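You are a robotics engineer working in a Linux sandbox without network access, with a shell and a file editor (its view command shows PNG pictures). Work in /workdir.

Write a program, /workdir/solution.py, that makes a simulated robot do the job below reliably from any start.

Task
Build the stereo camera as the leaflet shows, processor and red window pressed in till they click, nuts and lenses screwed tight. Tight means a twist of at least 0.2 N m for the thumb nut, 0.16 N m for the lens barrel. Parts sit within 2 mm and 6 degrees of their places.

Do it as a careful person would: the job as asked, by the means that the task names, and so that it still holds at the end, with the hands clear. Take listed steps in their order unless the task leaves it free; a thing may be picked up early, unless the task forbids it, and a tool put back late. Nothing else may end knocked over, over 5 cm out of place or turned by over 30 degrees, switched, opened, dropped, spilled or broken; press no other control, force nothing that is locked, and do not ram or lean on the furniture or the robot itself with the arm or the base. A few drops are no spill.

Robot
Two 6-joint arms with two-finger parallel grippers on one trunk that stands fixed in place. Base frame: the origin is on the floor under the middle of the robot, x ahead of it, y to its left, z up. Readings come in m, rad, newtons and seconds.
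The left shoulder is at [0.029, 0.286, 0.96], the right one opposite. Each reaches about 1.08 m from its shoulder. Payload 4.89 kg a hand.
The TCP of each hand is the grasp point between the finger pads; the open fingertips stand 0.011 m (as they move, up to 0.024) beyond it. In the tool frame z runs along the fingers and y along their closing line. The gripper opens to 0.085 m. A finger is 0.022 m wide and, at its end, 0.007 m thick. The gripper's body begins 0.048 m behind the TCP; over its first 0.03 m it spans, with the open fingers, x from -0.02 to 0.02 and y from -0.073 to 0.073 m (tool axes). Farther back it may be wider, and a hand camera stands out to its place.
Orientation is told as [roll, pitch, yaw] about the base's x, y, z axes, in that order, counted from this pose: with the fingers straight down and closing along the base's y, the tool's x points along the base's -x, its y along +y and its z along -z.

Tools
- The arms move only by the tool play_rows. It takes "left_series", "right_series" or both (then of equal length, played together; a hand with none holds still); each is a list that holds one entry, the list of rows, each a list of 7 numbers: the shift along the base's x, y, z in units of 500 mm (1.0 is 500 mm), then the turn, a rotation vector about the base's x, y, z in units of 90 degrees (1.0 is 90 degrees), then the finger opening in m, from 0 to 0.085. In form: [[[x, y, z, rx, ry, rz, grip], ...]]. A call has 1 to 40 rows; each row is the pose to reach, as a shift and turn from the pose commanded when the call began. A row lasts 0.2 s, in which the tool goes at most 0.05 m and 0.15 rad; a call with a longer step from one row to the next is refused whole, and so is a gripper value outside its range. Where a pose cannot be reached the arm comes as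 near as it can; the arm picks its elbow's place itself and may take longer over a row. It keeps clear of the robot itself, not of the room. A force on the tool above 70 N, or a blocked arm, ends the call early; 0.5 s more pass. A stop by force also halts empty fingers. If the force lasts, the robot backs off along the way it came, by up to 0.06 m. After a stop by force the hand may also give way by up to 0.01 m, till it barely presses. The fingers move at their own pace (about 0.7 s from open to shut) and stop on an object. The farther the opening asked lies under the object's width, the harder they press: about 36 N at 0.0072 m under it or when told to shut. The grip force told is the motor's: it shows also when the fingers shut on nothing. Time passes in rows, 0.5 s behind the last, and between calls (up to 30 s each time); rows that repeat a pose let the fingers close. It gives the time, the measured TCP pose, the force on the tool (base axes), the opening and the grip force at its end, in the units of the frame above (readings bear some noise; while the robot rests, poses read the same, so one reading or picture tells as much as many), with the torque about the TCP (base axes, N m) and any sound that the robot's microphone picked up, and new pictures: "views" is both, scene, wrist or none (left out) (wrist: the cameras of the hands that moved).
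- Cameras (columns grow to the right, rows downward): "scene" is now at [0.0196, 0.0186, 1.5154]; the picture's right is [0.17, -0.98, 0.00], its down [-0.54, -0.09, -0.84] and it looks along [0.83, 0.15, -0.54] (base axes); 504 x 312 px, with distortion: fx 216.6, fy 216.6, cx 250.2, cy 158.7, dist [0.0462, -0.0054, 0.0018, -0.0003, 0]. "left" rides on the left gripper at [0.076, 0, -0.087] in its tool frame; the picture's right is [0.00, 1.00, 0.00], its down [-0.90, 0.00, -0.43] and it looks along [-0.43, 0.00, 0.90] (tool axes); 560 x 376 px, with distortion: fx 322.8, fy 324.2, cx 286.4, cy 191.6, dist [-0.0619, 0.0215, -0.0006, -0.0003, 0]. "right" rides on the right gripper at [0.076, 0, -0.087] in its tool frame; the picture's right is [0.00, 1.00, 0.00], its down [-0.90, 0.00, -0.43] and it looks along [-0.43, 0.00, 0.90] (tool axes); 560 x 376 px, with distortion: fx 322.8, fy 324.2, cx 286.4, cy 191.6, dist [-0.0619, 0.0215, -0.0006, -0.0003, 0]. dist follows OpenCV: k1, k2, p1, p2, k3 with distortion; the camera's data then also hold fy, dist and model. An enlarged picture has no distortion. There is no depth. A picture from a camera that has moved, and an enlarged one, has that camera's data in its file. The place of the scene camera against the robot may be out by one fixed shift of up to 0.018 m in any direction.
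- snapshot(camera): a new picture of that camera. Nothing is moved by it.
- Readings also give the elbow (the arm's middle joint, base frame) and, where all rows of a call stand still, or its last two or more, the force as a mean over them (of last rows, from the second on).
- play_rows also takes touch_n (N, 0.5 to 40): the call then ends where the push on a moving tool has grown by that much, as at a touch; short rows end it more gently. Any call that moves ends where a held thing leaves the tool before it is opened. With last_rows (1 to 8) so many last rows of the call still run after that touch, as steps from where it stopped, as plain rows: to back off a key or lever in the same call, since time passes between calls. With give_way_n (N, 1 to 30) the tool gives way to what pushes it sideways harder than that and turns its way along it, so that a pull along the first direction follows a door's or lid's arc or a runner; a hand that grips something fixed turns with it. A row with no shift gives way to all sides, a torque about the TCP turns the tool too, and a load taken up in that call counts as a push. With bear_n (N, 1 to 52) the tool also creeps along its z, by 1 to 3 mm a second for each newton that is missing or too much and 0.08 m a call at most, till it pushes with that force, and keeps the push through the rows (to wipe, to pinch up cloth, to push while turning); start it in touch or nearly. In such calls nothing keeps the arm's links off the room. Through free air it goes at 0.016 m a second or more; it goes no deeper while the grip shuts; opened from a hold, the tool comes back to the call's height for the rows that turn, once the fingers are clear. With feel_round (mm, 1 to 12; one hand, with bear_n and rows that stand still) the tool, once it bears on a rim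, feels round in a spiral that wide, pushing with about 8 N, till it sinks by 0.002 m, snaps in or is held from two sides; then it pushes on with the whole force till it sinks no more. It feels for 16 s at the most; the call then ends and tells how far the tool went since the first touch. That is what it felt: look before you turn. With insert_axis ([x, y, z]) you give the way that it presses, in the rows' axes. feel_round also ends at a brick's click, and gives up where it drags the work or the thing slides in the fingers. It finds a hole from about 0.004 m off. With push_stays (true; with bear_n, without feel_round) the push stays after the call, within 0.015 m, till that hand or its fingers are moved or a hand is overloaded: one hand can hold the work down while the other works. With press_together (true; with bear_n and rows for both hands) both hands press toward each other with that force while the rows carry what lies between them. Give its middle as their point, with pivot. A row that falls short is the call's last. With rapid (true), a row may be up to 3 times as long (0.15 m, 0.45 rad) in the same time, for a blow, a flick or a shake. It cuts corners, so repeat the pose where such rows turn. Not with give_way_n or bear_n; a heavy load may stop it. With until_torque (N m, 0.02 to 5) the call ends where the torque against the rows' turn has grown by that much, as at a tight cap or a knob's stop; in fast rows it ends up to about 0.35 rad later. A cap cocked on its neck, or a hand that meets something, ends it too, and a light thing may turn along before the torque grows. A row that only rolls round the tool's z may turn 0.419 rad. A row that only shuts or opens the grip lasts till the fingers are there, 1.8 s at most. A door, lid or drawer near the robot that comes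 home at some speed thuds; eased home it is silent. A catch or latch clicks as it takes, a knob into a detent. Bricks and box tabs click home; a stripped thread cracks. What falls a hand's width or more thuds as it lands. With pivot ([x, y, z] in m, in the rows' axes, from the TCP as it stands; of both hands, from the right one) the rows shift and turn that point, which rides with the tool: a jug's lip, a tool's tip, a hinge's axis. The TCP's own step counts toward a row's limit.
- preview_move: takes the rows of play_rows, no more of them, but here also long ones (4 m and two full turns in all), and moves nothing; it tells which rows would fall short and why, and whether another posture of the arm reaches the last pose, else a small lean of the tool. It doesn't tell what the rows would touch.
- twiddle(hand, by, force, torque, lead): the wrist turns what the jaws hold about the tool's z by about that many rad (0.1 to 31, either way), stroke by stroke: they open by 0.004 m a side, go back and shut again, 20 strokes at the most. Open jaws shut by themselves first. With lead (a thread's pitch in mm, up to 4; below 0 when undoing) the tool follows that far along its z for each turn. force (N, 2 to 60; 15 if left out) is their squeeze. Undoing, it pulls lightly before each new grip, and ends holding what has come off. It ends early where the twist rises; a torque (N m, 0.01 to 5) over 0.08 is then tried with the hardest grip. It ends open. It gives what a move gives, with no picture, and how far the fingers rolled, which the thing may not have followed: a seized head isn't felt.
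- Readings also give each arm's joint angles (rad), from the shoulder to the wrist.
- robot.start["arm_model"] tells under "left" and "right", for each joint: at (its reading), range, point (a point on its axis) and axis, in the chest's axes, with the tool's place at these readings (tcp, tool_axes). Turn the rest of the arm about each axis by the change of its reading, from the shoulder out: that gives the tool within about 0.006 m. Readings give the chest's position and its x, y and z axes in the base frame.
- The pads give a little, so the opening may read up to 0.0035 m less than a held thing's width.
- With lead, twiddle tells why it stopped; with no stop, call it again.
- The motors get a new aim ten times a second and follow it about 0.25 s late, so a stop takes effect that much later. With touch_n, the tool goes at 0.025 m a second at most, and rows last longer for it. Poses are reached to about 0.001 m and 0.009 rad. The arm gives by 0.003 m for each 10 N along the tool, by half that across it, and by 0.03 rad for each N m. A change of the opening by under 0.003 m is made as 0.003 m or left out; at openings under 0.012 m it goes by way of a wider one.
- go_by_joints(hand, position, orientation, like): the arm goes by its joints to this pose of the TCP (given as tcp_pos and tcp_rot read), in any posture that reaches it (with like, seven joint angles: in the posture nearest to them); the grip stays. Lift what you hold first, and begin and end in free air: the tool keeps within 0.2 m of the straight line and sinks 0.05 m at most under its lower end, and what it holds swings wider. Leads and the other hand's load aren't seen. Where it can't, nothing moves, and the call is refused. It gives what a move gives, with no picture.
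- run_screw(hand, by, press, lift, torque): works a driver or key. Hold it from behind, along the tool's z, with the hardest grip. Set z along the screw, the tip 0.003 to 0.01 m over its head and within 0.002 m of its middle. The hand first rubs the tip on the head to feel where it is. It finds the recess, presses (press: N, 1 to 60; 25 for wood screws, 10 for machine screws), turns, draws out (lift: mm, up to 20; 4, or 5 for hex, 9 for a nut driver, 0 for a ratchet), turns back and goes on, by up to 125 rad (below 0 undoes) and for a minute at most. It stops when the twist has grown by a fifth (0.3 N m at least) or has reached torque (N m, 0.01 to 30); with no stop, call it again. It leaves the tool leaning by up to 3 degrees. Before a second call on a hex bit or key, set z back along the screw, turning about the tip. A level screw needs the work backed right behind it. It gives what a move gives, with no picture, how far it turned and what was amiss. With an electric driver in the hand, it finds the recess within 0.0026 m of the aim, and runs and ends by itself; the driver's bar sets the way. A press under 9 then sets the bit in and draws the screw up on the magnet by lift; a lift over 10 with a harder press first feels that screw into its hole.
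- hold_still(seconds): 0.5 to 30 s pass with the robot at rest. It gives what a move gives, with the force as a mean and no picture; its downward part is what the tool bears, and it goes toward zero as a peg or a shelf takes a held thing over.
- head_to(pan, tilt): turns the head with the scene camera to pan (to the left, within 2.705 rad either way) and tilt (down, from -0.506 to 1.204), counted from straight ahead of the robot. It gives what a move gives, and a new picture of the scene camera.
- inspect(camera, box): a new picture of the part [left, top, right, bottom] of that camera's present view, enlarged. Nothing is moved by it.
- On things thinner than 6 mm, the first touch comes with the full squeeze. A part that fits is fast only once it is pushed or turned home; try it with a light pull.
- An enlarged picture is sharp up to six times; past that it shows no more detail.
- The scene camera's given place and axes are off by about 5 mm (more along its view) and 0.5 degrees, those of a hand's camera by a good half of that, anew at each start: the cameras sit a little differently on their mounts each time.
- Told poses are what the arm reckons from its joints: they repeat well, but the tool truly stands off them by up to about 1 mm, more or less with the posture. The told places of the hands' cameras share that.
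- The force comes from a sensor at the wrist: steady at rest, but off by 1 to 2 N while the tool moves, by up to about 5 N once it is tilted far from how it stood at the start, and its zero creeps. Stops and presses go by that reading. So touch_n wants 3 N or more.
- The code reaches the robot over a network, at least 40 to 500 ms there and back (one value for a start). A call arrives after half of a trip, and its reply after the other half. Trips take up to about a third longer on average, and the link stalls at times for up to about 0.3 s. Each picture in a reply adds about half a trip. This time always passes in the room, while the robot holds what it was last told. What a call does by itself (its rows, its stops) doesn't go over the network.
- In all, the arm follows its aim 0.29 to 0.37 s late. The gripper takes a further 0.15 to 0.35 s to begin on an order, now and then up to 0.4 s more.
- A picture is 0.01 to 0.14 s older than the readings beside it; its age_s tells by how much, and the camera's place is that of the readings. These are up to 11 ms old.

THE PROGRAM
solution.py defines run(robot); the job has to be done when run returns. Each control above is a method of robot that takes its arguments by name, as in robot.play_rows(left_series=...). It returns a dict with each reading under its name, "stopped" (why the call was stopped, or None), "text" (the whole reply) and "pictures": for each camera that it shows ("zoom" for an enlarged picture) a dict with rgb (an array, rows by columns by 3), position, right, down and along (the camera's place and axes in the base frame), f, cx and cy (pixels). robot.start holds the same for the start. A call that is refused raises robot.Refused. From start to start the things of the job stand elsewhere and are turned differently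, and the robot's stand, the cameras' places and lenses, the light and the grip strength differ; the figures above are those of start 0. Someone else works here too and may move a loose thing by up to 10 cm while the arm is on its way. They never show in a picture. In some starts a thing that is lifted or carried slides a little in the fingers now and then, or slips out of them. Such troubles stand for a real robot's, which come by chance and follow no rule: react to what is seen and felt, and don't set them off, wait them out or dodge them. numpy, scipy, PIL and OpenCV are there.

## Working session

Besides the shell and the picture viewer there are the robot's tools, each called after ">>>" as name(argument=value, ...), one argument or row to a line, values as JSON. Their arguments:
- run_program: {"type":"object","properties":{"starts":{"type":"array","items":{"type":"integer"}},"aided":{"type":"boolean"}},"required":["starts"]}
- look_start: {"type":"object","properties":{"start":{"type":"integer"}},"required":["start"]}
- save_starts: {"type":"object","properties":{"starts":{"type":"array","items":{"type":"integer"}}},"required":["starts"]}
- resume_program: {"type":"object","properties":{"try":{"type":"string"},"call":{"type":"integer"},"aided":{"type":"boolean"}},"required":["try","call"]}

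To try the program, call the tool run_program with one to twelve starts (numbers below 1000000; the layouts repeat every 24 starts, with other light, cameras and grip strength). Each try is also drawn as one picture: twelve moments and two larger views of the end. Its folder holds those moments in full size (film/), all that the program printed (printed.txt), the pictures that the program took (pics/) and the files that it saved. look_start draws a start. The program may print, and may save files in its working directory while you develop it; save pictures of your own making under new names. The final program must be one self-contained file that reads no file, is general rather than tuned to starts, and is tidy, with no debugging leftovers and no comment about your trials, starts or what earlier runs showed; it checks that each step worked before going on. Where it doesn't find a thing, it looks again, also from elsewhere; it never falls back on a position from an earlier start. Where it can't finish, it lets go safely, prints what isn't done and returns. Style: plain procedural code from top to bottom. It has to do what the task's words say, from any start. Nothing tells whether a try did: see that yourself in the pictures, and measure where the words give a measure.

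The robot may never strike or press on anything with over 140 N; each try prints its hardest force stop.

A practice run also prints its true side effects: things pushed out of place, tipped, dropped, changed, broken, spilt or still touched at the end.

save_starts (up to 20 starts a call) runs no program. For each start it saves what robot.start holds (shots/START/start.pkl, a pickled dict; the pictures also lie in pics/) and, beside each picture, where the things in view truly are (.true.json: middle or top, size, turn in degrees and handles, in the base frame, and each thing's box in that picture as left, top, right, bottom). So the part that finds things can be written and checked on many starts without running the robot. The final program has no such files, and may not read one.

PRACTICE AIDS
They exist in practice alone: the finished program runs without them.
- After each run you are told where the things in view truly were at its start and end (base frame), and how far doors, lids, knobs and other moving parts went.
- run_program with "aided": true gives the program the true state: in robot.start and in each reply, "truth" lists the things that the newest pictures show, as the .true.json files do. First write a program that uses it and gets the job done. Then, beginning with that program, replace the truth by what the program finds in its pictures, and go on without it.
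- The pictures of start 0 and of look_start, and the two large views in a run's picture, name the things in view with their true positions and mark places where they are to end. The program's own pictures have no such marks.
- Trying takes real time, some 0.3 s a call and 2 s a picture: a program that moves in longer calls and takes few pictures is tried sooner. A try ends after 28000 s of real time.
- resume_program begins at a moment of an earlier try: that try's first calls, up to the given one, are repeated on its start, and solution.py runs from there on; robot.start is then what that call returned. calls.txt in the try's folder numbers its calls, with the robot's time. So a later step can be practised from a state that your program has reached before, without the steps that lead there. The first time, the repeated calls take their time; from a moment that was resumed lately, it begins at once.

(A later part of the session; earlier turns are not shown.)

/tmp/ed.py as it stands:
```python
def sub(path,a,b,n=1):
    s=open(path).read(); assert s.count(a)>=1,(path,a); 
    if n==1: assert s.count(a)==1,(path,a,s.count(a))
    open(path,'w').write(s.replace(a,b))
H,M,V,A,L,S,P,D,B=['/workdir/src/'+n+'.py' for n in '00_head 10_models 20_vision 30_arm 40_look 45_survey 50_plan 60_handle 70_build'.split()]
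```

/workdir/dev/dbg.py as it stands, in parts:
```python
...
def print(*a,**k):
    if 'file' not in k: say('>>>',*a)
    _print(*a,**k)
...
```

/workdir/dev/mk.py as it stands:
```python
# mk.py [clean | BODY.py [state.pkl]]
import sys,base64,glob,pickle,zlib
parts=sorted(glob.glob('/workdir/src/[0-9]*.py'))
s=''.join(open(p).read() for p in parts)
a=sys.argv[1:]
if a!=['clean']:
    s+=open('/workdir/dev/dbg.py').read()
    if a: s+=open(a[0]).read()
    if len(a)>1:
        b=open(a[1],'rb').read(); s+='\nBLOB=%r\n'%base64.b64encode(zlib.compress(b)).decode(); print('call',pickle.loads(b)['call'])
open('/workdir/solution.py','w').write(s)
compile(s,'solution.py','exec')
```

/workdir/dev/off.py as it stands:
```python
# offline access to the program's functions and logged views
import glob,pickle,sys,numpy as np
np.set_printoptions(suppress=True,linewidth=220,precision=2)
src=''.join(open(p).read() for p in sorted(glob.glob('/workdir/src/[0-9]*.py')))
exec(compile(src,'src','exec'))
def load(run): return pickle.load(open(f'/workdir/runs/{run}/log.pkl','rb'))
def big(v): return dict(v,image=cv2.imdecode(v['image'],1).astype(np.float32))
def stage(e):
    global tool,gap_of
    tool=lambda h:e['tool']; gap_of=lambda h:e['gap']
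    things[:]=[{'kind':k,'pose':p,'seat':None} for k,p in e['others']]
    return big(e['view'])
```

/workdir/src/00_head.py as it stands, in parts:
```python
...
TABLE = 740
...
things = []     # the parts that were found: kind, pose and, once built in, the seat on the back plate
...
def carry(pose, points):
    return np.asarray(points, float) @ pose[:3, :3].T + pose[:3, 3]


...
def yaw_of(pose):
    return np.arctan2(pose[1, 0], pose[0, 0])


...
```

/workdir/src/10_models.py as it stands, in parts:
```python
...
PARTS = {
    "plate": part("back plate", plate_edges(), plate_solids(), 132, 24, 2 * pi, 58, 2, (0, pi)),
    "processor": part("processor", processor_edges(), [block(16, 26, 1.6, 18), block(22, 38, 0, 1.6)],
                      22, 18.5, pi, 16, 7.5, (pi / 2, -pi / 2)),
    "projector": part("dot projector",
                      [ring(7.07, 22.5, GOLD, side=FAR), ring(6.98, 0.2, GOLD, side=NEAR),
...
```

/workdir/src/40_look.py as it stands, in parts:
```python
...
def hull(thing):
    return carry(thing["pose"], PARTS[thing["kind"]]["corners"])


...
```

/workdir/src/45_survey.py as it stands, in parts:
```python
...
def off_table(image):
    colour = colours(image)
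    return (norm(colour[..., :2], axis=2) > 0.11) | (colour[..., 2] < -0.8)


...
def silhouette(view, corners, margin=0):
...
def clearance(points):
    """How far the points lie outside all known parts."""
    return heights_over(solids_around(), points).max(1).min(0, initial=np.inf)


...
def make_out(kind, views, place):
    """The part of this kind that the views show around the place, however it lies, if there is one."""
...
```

View /workdir/pics/m1.png

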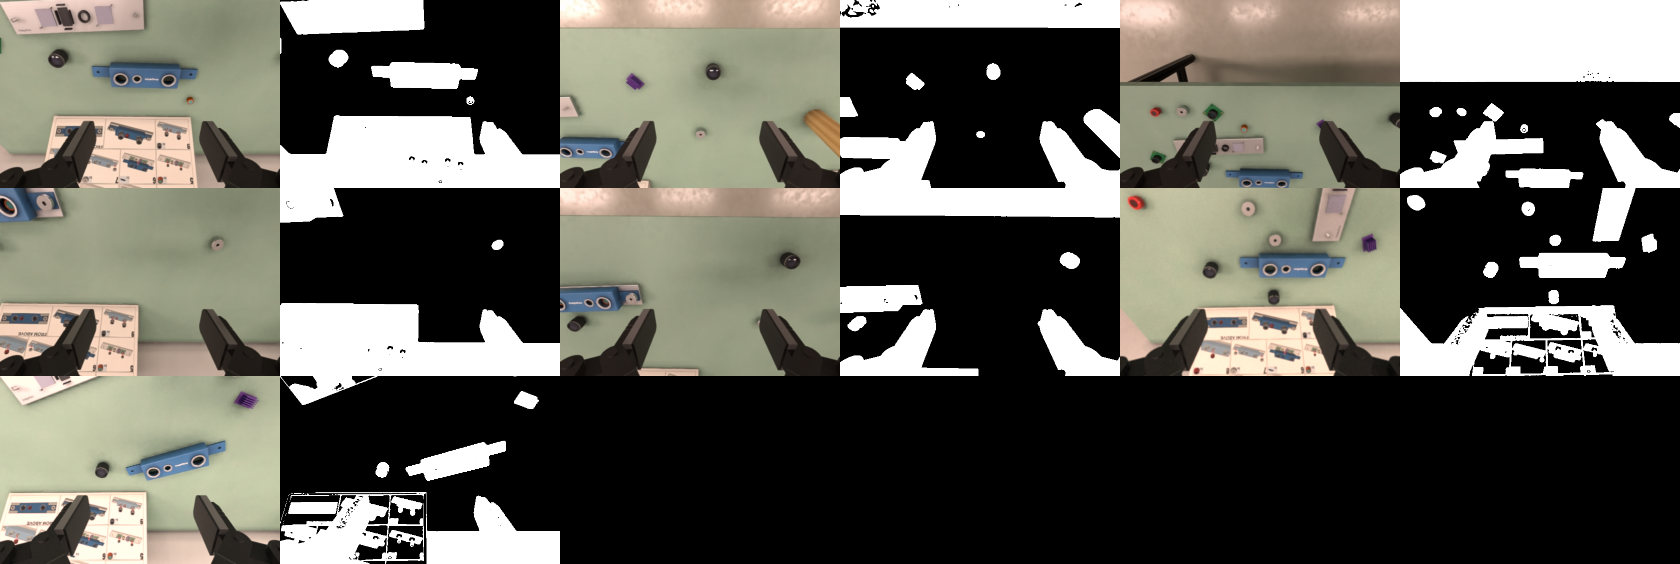

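```bash
cd /workdir && python3 - <<'E'
exec(open('/tmp/ed.py').read())
sub(S,'''    return (norm(colour[..., :2], axis=2) > 0.11) | (colour[..., 2] < -0.8)
''','''    return (norm(colour[..., :2], axis=2) > 0.11) | (colour[..., 2] < -0.8) | (image[..., 0] > 245)
''')
E
sleep 100; cat /tmp/sk_p4.txt | awk '{print}' | grep -v " ok" | tail -40; head -3 /tmp/sk_p4.txt
```

```text
 38 BAD filter 98 0.98 (720, 340, 745, 0) [(720, 339, 747, 180)]  3s
 93 BAD processor 94 0.94 (718, 246, 756, 0) [(717, 246, 749, 0)]  4s
 95 BAD processor 78 0.78 (700, 160, 756, 2) [(700, 160, 749, 0)] rival 54 0.54(700, 160, 756, 99) 16s
122  ?  nut 65 0.65 (889, 252, 745, 178) [(807, 218, 754, 88)] rival 40 0.40(890, 251, 748, 38) 11s
123  ?  nut 66 0.66 (889, 253, 744, 178) [(803, 224, 759, 90)] rival 43 0.43(891, 251, 748, 53) 10s
127  ?  nut 40 0.40 (865, 218, 750, 60) [(860, 217, 753, 77)]  68s
139 BAD cover  None [(807, 252, 769, 14)]  17s
141 BAD cover  None [(805, 256, 770, 15)]  14s
153 BAD board  None [(865, -88, 754, 17)]  35s
  0 ok  processor 62 0.62 (876, 296, 755, 109)   14s
  1 ok  processor 61 0.61 (876, 296, 755, 105)   14s
  2 ok  processor 72 0.72 (759, 326, 750, 5)  rival 44 0.44(760, 326, 749, 104) 14s
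```

```bash
cd /workdir && cat src/60_handle.py src/70_build.py
```

```text
# ---------------------------------------------------------------- Taking and putting down

def hover(hand, thing, hold, opening):
    """Brings the opened fingers over the thing."""
    hands[hand]["opening"] = opening
    travel(hand, raised(thing["pose"] @ hold, np.ptp(hull(thing)[:, 2]) + 10))


def grip(hand, thing, hold, width):
    """Lowers the fingers around the thing and shuts them on it, where it is this wide."""
    goal = thing["pose"] @ hold
    go(hand, raised(goal, np.ptp(hull(thing)[:, 2])))
    if not move(hand, goal, 4, touch_n=6):
        if tool(hand)[2, 3] > goal[2, 3] + 3:
            lose(thing)
            raise Setback(f"the fingers met something beside the {name_of(thing)}")
        move(hand, raised(tool(hand), 1), 4)
    set_fingers(hand, 0)
    if not -2.5 < gap_of(hand) - width < 7:
        lose(thing)
        raise Setback(f"the fingers missed the {name_of(thing)}")
    hands[hand].update(load=thing, in_hand=inv(tool(hand)) @ thing["pose"])


def pick(hand, thing, hold):
    """Measures an upright part from above, grips it and measures how it sits in the fingers."""
    width = PARTS[thing["kind"]]["width"]
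    hover(hand, thing, hold, width + FINGER_ROOM)
    if not locate(thing, close_up(hand, thing, 14)):
        lose(thing)
        raise Setback(f"the {name_of(thing)} is not where it was")
    grip(hand, thing, hold, width)
    pose, share = measure(thing, close_up(hand, thing, 3), thing["pose"], 3, 0.05, 0.2)
    if share > 0.4:
        thing["pose"] = pose
    hands[hand].update(in_hand=inv(tool(hand)) @ thing["pose"], share=max(share, 0.5))


def check_hold(hand):
    """Measures again how the load sits in the fingers, which may have changed only a little."""
    thing = hands[hand]["load"]
    pose, share = measure(thing, close_up(hand, thing, 3), thing["pose"], 2, 0.03, tilt=0.01)
    slide = twist(inv(thing["pose"]) @ pose)
    if norm(slide[:3]) > 0.6 or norm(slide[3:]) > 0.02 or share < 0.65 * hands[hand]["share"]:
        raise Setback(f"the {name_of(thing)} has slid in the fingers")
    thing["pose"], hands[hand]["in_hand"] = pose, inv(tool(hand)) @ pose


def set_down(hand, spot):
    """Lowers the load on to the spot by feel, lets go and rises clear of it."""
    thing = hands[hand]["load"]
    travel(hand, raised(spot @ inv(hands[hand]["in_hand"]), 12))
    move(hand, raised(aim(hand), -18), 1.5, touch_n=4)
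    let_go(hand, FINGER_ROOM)
    rise = np.ptp(hull(thing)[:, 2]) + 10
    if fallen(thing):
        lose(thing)
    else:
        thing["pose"] = upright(thing["pose"], TABLE)
    go(hand, raised(aim(hand), rise), 10)


def set_aside(hand):
    load = hands[hand]["load"]
    spot = stopover(load, hand, inv(hands[hand]["in_hand"]), load["pose"][:3, 3])
    if spot is None:
        raise Setback(f"there is no room to put the {name_of(load)} down")
    set_down(hand, spot)


def relay(thing, toward, suits):
    """Moves the thing to a free spot on the table that suits, and tells whether there was a way to."""
    way = relay_way(thing, toward, suits)
    if way:
        hand, hold, spot = way
        pick(hand, thing, hold)
        set_down(hand, spot)
    return bool(way)


def make_room(thing, pose):
    """Moves one of the loose parts that stand next to the thing, in this pose, out of the way."""
    there = dict(thing, pose=pose)
    for gap, other in cheapest((distance_to(there, hull(other)), other) for other in things
                               if other is not thing and other["seat"] is None and not fallen(other)):
        if gap < 60 and relay(other, other["pose"][:3, 3], lambda spot: distance_to(there, [spot[:3, 3]]) > 80):
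            return
    if fallen(thing):
        lose(thing)
    raise Setback(f"neither hand can get at the {name_of(thing)} or its place")


def turn_up(thing):
    """Puts a fallen part down more upright, or first makes room to get at it. It is then to be looked at again."""
    way = way_up(thing)
    if way is None:
        make_room(thing, thing["pose"])
    else:
        hand, hold, width, room, spot = way
        hover(hand, thing, hold, width + room)
        grip(hand, thing, hold, width)
        set_down(hand, spot)
    lose(thing)


def recover():
    """Looks for the parts that were lost, and stands up those that have fallen over or on to something."""
    for _ in range(6):
        while bench["lost"]:
            hunt(*bench["lost"].popitem())
        lying = [thing for thing in things if fallen(thing)]
        if not lying:
            return
        turn_up(lying[0])
    raise Setback(f"the {name_of(lying[0])} does not stay upright")


def find(kind):
    """The loose parts of this kind; if none is known, the table is searched again from other places."""
    recover()
    for shift in (0, 70, -70):
        if not loose(kind):
            survey(shift, kind)
            recover()
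    if not loose(kind):
        raise Setback(f"no {PARTS[kind]['name']} is to be seen")
    return loose(kind)


def fetch(kind, goal):
    """Takes up a part of this kind with a hand and hold that can put it at the goal. Where it stands too far
    for that, it is first brought nearer. Gives the hand and the pose, alike to the goal, to put the part in."""
    for _ in range(4):
        ways = [(direct_way(thing, thing["pose"], goal), thing) for thing in find(kind)]
        (cost, hand, hold, end), thing = min(ways, key=lambda way: (way[0][0], norm((way[1]["pose"] - goal)[:3, 3])))
        if cost < np.inf:
            pick(hand, thing, hold)
            return hand, end
        able = {hand for end in alike(kind, goal)[:2] for _, hand, _ in takes(thing, end, RELEASE_ROOM)}
        nearer = thing, goal[:3, 3], lambda spot: any(stretch_left(hand, spot[:3, 3]) > 25 for hand in able)
        if not able:
            make_room(thing, goal)
        elif not relay(*nearer):
            make_room(thing, bottleneck(*nearer))
    raise Setback(f"no way was found to bring the {PARTS[kind]['name']} to its place")


# ---------------------------------------------------------------- Building in

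NUDGES = [frame(), *(frame(turn=0.005 * way) for way in (Z, -Z)), *(frame(0.7 * way) for way in (Y, -Y, X, -X))]


def base_of(step):
    """The part that this step's part goes into."""
    if step["kind"] == "filter":
        return built("board", step["x"])
    return built("cover" if step["kind"] in ("window", "lens") else "plate", 0)


def find_work(hand):
    """Looks from high up for where the camera lies now."""
    top = built("cover", 0) or built("plate", 0)
    for yaw in (0, 1.5, -1.5):
        rise_over(hand, *top["pose"][:2, 3] - 60 * frame(turn=yaw * Z)[:2, 0], 200, yaw)
        view = zoom(hand, top["pose"][:3, 3], 240)
        if locate(top, view, needed=0.85) or locate(top, view, 120, 0.7):
            return


def sight_place(hand, step, end):
    """Holds the part just beside its place, so that the camera can measure what it goes into."""
    over = raised(end, step["over"] - step["rest"] + 15) @ inv(hands[hand]["in_hand"])
    if step["kind"] == "cover":
        inward = np.sign(end[:3, 1] @ (hands[hand]["shoulder"] - end[:3, 3])) * end[:3, 1]
        aside, point, radius = frame(80 * inward) @ over @ frame(-45 * X), carry(over, 70 * X), 90
    else:
        aside, point, radius = over @ frame(-(PARTS[step["kind"]]["radius"] + 18) * X), end[:3, 3], 42
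    travel(hand, raised(aside, max(0, clear_height(hand, [aside]) - aside[2, 3])))
    if not locate(base_of(step), zoom(hand, (*point[:2], end[2, 3]), radius)):
        raise Setback(f"the {name_of(base_of(step))} is not where it was")


def placing(hand, place, height):
    """The upright pose of the tool that holds its load at this height over the place."""
    pose = upright(place, TABLE + height) @ inv(hands[hand]["in_hand"])
    return upright(pose @ DOWN, pose[2, 3]) @ DOWN


def insert(step):
    """Brings the step's part, lowers it into its place by feel and lets go. Gives the hand, which stays there."""
    hand, end = fetch(step["kind"], bench["work"] @ frame((step["x"], 0, step["rest"])))
    thing, seat = hands[hand]["load"], inv(bench["work"]) @ end
    short = 1 if step["kind"] in PRESSED else 0
    sight_place(hand, step, end)
    check_hold(hand)
    for nudge in NUDGES:
        place = bench["work"] @ nudge @ seat
        over = placing(hand, place, step["over"])
        go(hand, raised(over, max(aim(hand)[2, 3] - over[2, 3], 3)), 18)
        free = move(hand, over, 4, touch_n=6)
        check_hold(hand)
        if free:
            settle(hand, placing(hand, place, step["over"]))
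        move(hand, raised(aim(hand), step["rest"] + (short or -2) - height_of(thing)), 1.2, touch_n=4)
        if height_of(thing) > step["rest"] + short + 1.4:
            bear(hand, 5)
        if height_of(thing) < step["entered"]:
            let_go(hand, RELEASE_ROOM)
            thing["seat"] = seat
            return hand
        go(hand, raised(aim(hand), over[2, 3] + 3 - aim(hand)[2, 3]), 4)
    set_aside(hand)
    lose(thing)
    raise Setback(f"the {name_of(thing)} does not go into its place")


def confirm(hand, step, height):
    """Lifts the hand and makes sure that the step's part sits in its place, at this height."""
    thing = built(step["kind"], step["x"])
    model = PARTS[thing["kind"]]
    hands[hand]["opening"] = max(hands[hand]["opening"], model["width"] + RELEASE_ROOM)
    go(hand, raised(aim(hand), model["height"] + 8), 10)
    set_fingers(hand, model["width"] + 30)
    if step["kind"] != "cover":
        view = zoom(hand, thing["pose"][:3, 3], 75)
        if step["kind"] in SCREWED and thing.get("fast"):
            follow_turn(base_of(step), thing["pose"][:3, 3], view)
        locate(base_of(step), view, 12)
    place = bench["work"] @ frame((step["x"], 0, height), yaw_of(thing["seat"]) * Z)
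    pose, share = measure(thing, close_up(hand, thing, 12), place, 4, tilt=0.01)
    off = twist(inv(place) @ pose)
    if share < 0.5 or norm(off[:3]) > 1.6 or norm(off[3:]) > 0.07:
        lose(thing)
        raise Setback(f"the {model['name']} does not sit right")
    thing.update(pose=pose, seat=inv(bench["work"]) @ place)


def come_over(thing):
    """Brings a hand over a part that is built in, measures it there and gives the hand."""
    model, options = PARTS[thing["kind"]], takes(thing, thing["pose"], RELEASE_ROOM)
    if not options:
        raise Setback(f"neither hand can get at the {model['name']}")
    _, hand, hold = options[0]
    hover(hand, thing, hold, model["width"] + FINGER_ROOM)
    if not locate(thing, close_up(hand, thing, 14)):
        lose(thing)
        raise Setback(f"the {model['name']} is no longer in its place")
    return hand


def down_at(hand, point):
    """The tool straight down at the point, turned as it is now."""
    return frame(point, yaw_of(aim(hand) @ DOWN) * Z) @ DOWN


def press(hand, thing):
    """Pushes the part home with the shut fingertips, harder each time, until it clicks."""
    top = down_at(hand, carry(thing["pose"], (PRESSED[thing["kind"]] + tip_reach(0)) * Z))
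    set_fingers(hand, 0)
    go(hand, raised(top, 7), 10)
    move(hand, raised(top, -3), 1.2, touch_n=3)
    for force in (20, 32, 45):
        bear(hand, force)
        if bench["clicked"]:
            break
    go(hand, raised(aim(hand), 10), 4)
    if not bench["clicked"]:
        raise Setback(f"the {name_of(thing)} has not clicked")
    thing["fast"] = True


def stroke(hand, thing, angle, pace, torque, push=0):
    """Takes a new grip on the part and turns it clockwise by the angle, following its thread and bearing down
    with the push, as a share of the grip. Tells whether the twist rose to the torque before the end."""
    model = PARTS[thing["kind"]]
    point = carry(thing["pose"], (model["grip_at"] + tip_reach(model["width"]) + (3 if push else 0)) * Z)
    if spin(hand, down_at(hand, point), angle / 2, 0.4):
        raise Setback(f"the fingers met something beside the {model['name']}")
    settle(hand, down_at(hand, point))
    set_fingers(hand, 0)
    if abs(gap_of(hand) - model["width"]) > 2.5:
        raise Setback(f"the fingers missed the {model['name']}")
    bearing = {"bear_n": push * float(reading(hand, "finger_force"))} if push else {}
    stopped = spin(hand, raised(aim(hand), -0.4), -angle / 2, pace, PITCH, until_torque=torque, **bearing)
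    set_fingers(hand, model["width"] + 8)
    if stopped and "torque" not in stopped:
        raise Setback(f"the {hand} arm was stopped: {stopped}")
    return bool(stopped)


def tighten(hand, thing, angle, pace, torque):
    """Makes up to four slow strokes, bearing down so that the camera does not turn along, and tells whether
    the twist rose to the torque."""
    return any(stroke(hand, thing, angle, pace, torque, 0.3) for _ in range(4))


def screw(hand, thing, step):
    """Runs the part down its thread, makes sure that it is tight and adds a margin."""
    model, tight = PARTS[thing["kind"]], SCREWED[thing["kind"]]
    around = down_at(hand, carry(thing["pose"], (model["grip_at"] + tip_reach(model["width"])) * Z))
    set_fingers(hand, model["width"] + 8)
    go(hand, raised(around, model["height"]), 10)
    if not move(hand, around, 4, touch_n=6):
        raise Setback(f"the fingers met something beside the {model['name']}")
    for _ in range(int((step["rest"] - step["home"]) / PITCH) + 7):
        stiff = stroke(hand, thing, 5.4, 0.4, 0.1)
        thing["seat"][2, 3] = max(thing["seat"][2, 3] - PITCH * (2.7 - roll_of(hand)) / (2 * pi), step["home"])
        update(thing, upright(thing["pose"], TABLE + thing["seat"][2, 3]))
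        if stiff and tighten(hand, thing, 0.7, 0.05, tight + 0.02):
            thing["fast"] = True
            tighten(hand, thing, 0.55, 0.07, tight + 0.12)
            return
    raise Setback(f"the {model['name']} does not get tight")


def carry_out(step):
    thing = built(step["kind"], step["x"])
    if thing is None:
        bench["clicked"] = False
        hand = insert(step)
        confirm(hand, step, step["rest"])
        thing = built(step["kind"], step["x"])
    else:
        hand = come_over(thing)
    if step["kind"] in PRESSED:
        press(hand, thing)
        confirm(hand, step, step["home"])
    if step["kind"] in SCREWED:
        screw(hand, thing, step)
        confirm(hand, step, step["home"])
        find_work(hand)


# ---------------------------------------------------------------- The job

def set_up(robot):
    bench.update(robot=robot, readings=robot.start, bare=np.zeros(CELLS.shape[:2], np.uint8), lost={}, clicked=False)
    for hand in SIDES:
        picture = robot.start["pictures"][hand]
        shoulder = np.add(robot.start["chest position"], robot.start["arm_model"][hand]["point"][0])
        hands[hand] = {"aim": tool(hand), "load": None, "opening": 85, "out": True, "shoulder": 1000 * shoulder,
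                       "mount": inv(tool(hand)) @ camera_pose(picture), "size": np.array(picture["rgb"].shape[1::-1]),
                       "f": picture["f"], "centre": np.array([picture["cx"], picture["cy"]])}


def look_over_table():
    for hand, side in SIDES.items():
        best = 0
        for x, y in ((680, 300), (680, 200), (620, 120), (740, 400), (740, 100)):
            rise_over(hand, x, side * y, 210)
            share, mount = calibrate(hand)
            if share > best:
                best, hands[hand]["mount"] = share, mount
            if best > 0.96:
                break
        if best < 0.8:
            raise Setback(f"the {hand} camera does not make out the fingers")
    survey()


def stretch_to_spare(pose):
    """How far the places on a back plate that lies so stay short of the nearer arm's full stretch and the leaflet."""
    places = [carry(pose, step["x"] * X) for step in STEPS]
    return min(min(max(stretch_left(hand, at) for hand in SIDES), DEEPEST + 25 - on_table(at)[0]) for at in places)


def lay_out_plate():
    """The camera is built where the back plate lies, unless that is too far off."""
    plate = find("plate")[0]
    if stretch_to_spare(plate["pose"]) < 25:
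        relay(plate, plate["pose"][:3, 3], lambda spot: stretch_to_spare(spot) > 60)
        plate = find("plate")[0]
    if stretch_to_spare(plate["pose"]) < 5:
        raise Setback("the back plate cannot be brought within reach")
    plate["seat"] = np.eye(4)
    update(plate, plate["pose"])


def free_hands():
    """Puts what a hand holds down on the table, or opens it from around what is fast."""
    for hand in SIDES:
        if hands[hand]["load"]:
            set_aside(hand)
        elif hands[hand]["opening"] == 0:
            set_fingers(hand, gap_of(hand) + 8)


def take_stock():
    """After a setback: frees the hands, looks again at where it happened and at the work, and sets things right."""
    last = [tool(hand) for hand in SIDES if hands[hand]["out"]]
    free_hands()
    if "work" in bench:
        find_work(hand_for(bench["work"]))
    if last and not bench["lost"]:
        scan(hand_for(last[0]), last[0][0, 3] - 60, last[0][1, 3])
    recover()


def persist(action, *arguments):
    """Tries the action again after each setback, and tells whether it came off."""
    for attempt in range(8):
        try:
            if attempt:
                take_stock()
            action(*arguments)
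            return True
        except Setback as setback:
            print("Setback:", setback)
    return False


def withdraw():
    free_hands()
    for hand in SIDES:
        park(hand)


def run(robot):
    set_up(robot)
    if not find_table():
        print("Not done: the table is not to be seen, so nothing is built.")
        return
    undone = list(STEPS)
    if persist(look_over_table) and persist(lay_out_plate):
        while undone and persist(carry_out, undone[0]):
            undone.pop(0)
    persist(withdraw)
    if undone:
        print("Not done:", ", ".join(PARTS[step["kind"]]["name"] for step in undone))
    else:
        print("The stereo camera is built.")
```

```bash
cd /workdir && export OMP_NUM_THREADS=1 && cat dev/t_seek2.py; python3 dev/vseek.py p4 153; grep -E "^ ?(33|83|88|114|152|153|154) " /tmp/sk_p4.txt /tmp/sk_base.txt
```

```text
# t_seek2.py part parts tag [patch.py] [kinds]
exec(open('/workdir/dev/off.py').read())
import time
NAMES={'processor':'processor','projector':'dot proje','board':'sensor bo','filter':'filter ce','nut':'thumb nut','window':'projector','lens':'lens barr','cover':'front cov'}
part_,parts_=map(int,sys.argv[1:3]); tag=sys.argv[3]
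if len(sys.argv)>4 and sys.argv[4]!='-': exec(open(sys.argv[4]).read())
kinds=sys.argv[5].split(',') if len(sys.argv)>5 else NAMES
S=[(n,e) for n,e in enumerate(pickle.load(open('/workdir/dev/seeks.pkl','rb'))) if e['what'] in kinds or str(n) in kinds]
res={}; _t=best_attitude; F=[]
def best_attitude(*a):
    r=_t(*a)
    if r[0]: F.append((100*r[0],*r))
    return r
def desc(k,p): return (*carry(p,PARTS[k]['height']/2*Z).round().astype(int).tolist(),int(np.degrees(np.arccos(np.clip(p[2,2],-1,1)))))
for n,e in S[part_::parts_]:
    things[:]=e['things']; views=[big(v) for v in e['views']]; k=e['what']; t=time.process_time(); F.clear()
    r=make_out(k,views,e['place']); tr=[(*x[1:4],x[5]) for x in e['truth'] if x[0]==NAMES[k]]
    if not e['truth'] and e['pose'] is not None: tr=[desc(k,e['pose'])]
    F.sort(key=lambda f:-f[0]); got=r and desc(k,r['pose'])
    rival=next((f for f in F if norm(np.subtract(desc(k,f[2]),got)*(1,1,1,.3))>4 or f[2][:3,2]@r['pose'][:3,2]<0.9),None)
    ok=(not r and not tr) or bool(r) and any(norm(np.subtract(got[:3],x[:3]))<4 and abs(got[3]-x[3])<9 for x in tr)
    print('%3d'%n,'ok ' if ok else 'BAD' if e['truth'] else ' ? ',k,'%.0f %.2f'%F[0][:2] if F else '',got,'' if ok else tr,'rival %.0f %.2f'%rival[:2]+str(desc(k,rival[2])) if rival else '','%.0fs'%(time.process_time()-t),flush=True)
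    res[n]=r and r['pose']
pickle.dump(res,open('/tmp/sk_%s_%d.pkl'%(tag,part_),'wb'))
/tmp/sk_p4.txt: 33 ok  projector 82 0.82 (860, 260, 751, 0)  rival 71 0.71(860, 259, 751, 179) 8s
/tmp/sk_p4.txt: 83 ok  projector 75 0.75 (701, 182, 752, 1)  rival 64 0.64(701, 181, 752, 179) 7s
/tmp/sk_p4.txt: 88 ok  projector 71 0.71 (721, -239, 752, 1)  rival 60 0.60(721, -239, 752, 178) 7s
/tmp/sk_p4.txt:114 ok  projector 77 0.77 (740, 160, 752, 0)  rival 65 0.65(740, 160, 751, 179) 9s
/tmp/sk_p4.txt:152 ok  cover 98 0.98 (680, 339, 757, 0)   15s
/tmp/sk_p4.txt:153 BAD board  None [(865, -88, 754, 17)]  35s
/tmp/sk_p4.txt:154 ok  board 59 0.59 (740, -221, 745, 0)   6s
```

View /workdir/pics/m1.png

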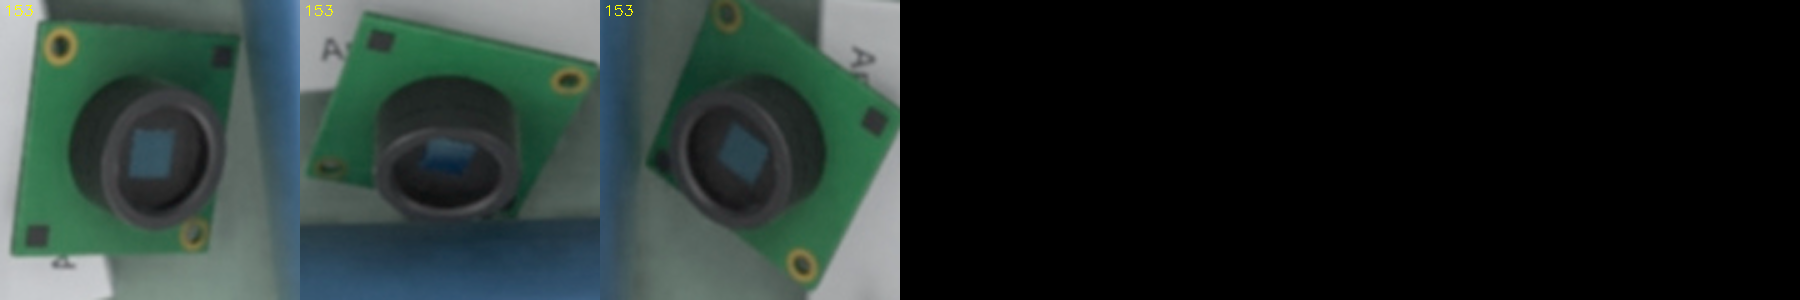

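```bash
cd /workdir && export OMP_NUM_THREADS=1 && cat > /tmp/d153.py <<'E'
exec(open('/workdir/dev/off.py').read())
S=pickle.load(open('/workdir/dev/seeks.pkl','rb'))
def desc(k,p): return (*carry(p,PARTS[k]['height']/2*Z).round().astype(int).tolist(),int(np.degrees(np.arccos(np.clip(p[2,2],-1,1)))),int(np.degrees(yaw_of(p))))
_b=believable
def believable(thing,views,share):
    r=_b(thing,views,share)
    corners=hull(thing); middle=carry(thing["pose"], [PARTS[thing["kind"]]["height"] / 2 * Z])
    patches = np.concatenate([view["patches"][silhouette(view, hull(thing))] for view in views])
    covered = clearance(corners * (1, 1, 0) + (TABLE + 5) * Z) < -2
    if share>0.35: print('  ',r,'%.2f'%share,desc(thing['kind'],thing['pose']),'patch %.2f'%patches.mean(),'mid',clearance(middle).round(1),'low',np.min(corners[:, 2] - TABLE - 9 * covered).round(1),clearance(corners).min().round(1))
    return r
for n in map(int,sys.argv[1:]):
    e=S[n]; things[:]=e['things']; views=[big(v) for v in e['views']]
    print(n,e['what'],e['truth'] and [x for x in e['truth'] if x[0][:3]=='sen'], e['pose'] is not None and desc(e['what'],e['pose']))
    make_out(e['what'],views,e['place'])
E
python3 /tmp/d153.py 153 154; grep " board " /tmp/sk_p4.txt; grep -n "board" src/10_models.py
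```

```text
153 board [('sensor bo', 865, -88, 754, 73, 17)] (865, -89, 752, 15, 72)
   False 0.54 (866, -89, 752, 15, 72) patch 0.47 mid [10.3] low -11.0 -1.1
   False 0.44 (864, -89, 754, 17, 159) patch 0.46 mid [8.9] low -10.3 -0.5
   False 0.53 (865, -88, 752, 17, 72) patch 0.47 mid [9.7] low -11.7 -0.5
   False 0.53 (865, -88, 752, 17, 72) patch 0.47 mid [9.6] low -11.3 -0.4
   False 0.51 (865, -88, 752, 16, 72) patch 0.47 mid [9.5] low -11.0 -0.3
   False 0.50 (866, -89, 751, 17, 72) patch 0.48 mid [10.4] low -12.6 -2.2
   False 0.49 (865, -89, 752, 16, 160) patch 0.47 mid [10.1] low -11.2 -0.7
   False 0.52 (866, -89, 751, 18, 72) patch 0.48 mid [10.4] low -12.8 -1.4
   False 0.52 (865, -88, 752, 18, 72) patch 0.48 mid [9.8] low -12.5 -1.5
   False 0.44 (865, -88, 752, 18, 160) patch 0.48 mid [9.9] low -12.5 -1.7
   False 0.47 (866, -89, 751, 16, 160) patch 0.48 mid [10.3] low -12.3 -2.1
154 board [('sensor bo', 740, -221, 747, 166, 0)] (740, -221, 745, 0, 165)
   True 0.59 (740, -221, 745, 0, 165) patch 0.53 mid [114.5] low -2.1 91.1
   False 0.49 (740, -221, 745, 0, 75) patch 0.53 mid [114.5] low -2.0 91.1
   True 0.59 (740, -221, 745, 0, 165) patch 0.53 mid [114.5] low -2.2 91.1
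128 ok  board 89 0.89 (817, 44, 761, 10)   6s
129 ok  board 94 0.94 (836, 75, 752, 18)   6s
130 ok  board 95 0.95 (681, 179, 746, 0)   7s
131 ok  board 93 0.93 (836, 48, 752, 16)   7s
132 ok  board 93 0.93 (640, 160, 747, 0)   7s
136 ok  board 96 0.96 (727, 209, 754, 15)   6s
137 ok  board 93 0.93 (727, 209, 754, 15)   9s
138 ok  board 90 0.90 (680, 320, 746, 0)   7s
144 ok  board 91 0.91 (849, -17, 761, 11)   6s
145 ok  board 95 0.95 (849, -17, 761, 11)   8s
146 ok  board 74 0.74 (800, 260, 746, 0)   6s
147 ok  board 90 0.90 (770, 62, 762, 9)   8s
148 ok  board 98 0.97 (680, 160, 746, 0)   6s
149 ok  board 89 0.89 (751, 135, 751, 16)   8s
150 ok  board 93 0.93 (701, 220, 746, 0)   6s
153 BAD board  None [(865, -88, 754, 17)]  35s
154 ok  board 59 0.59 (740, -221, 745, 0)   6s
166 ok  board 90 0.90 (780, -58, 744, 0)   7s
114:    "board": part("sensor board",
142:           "board": (-0.58, -0.32, -0.65), "filter": (0.7, -0.7, -0.5), "cover": (-0.26, 0.38, -0.35),
175:    ("board", 55, 21, 16, 12, 12),
176:    ("board", -55, 21, 16, 12, 12),
```

```bash
cd /workdir && cp -r src src_old7 && python3 dev/mk.py && wc -l solution.py
```

```text
1891 solution.py
```

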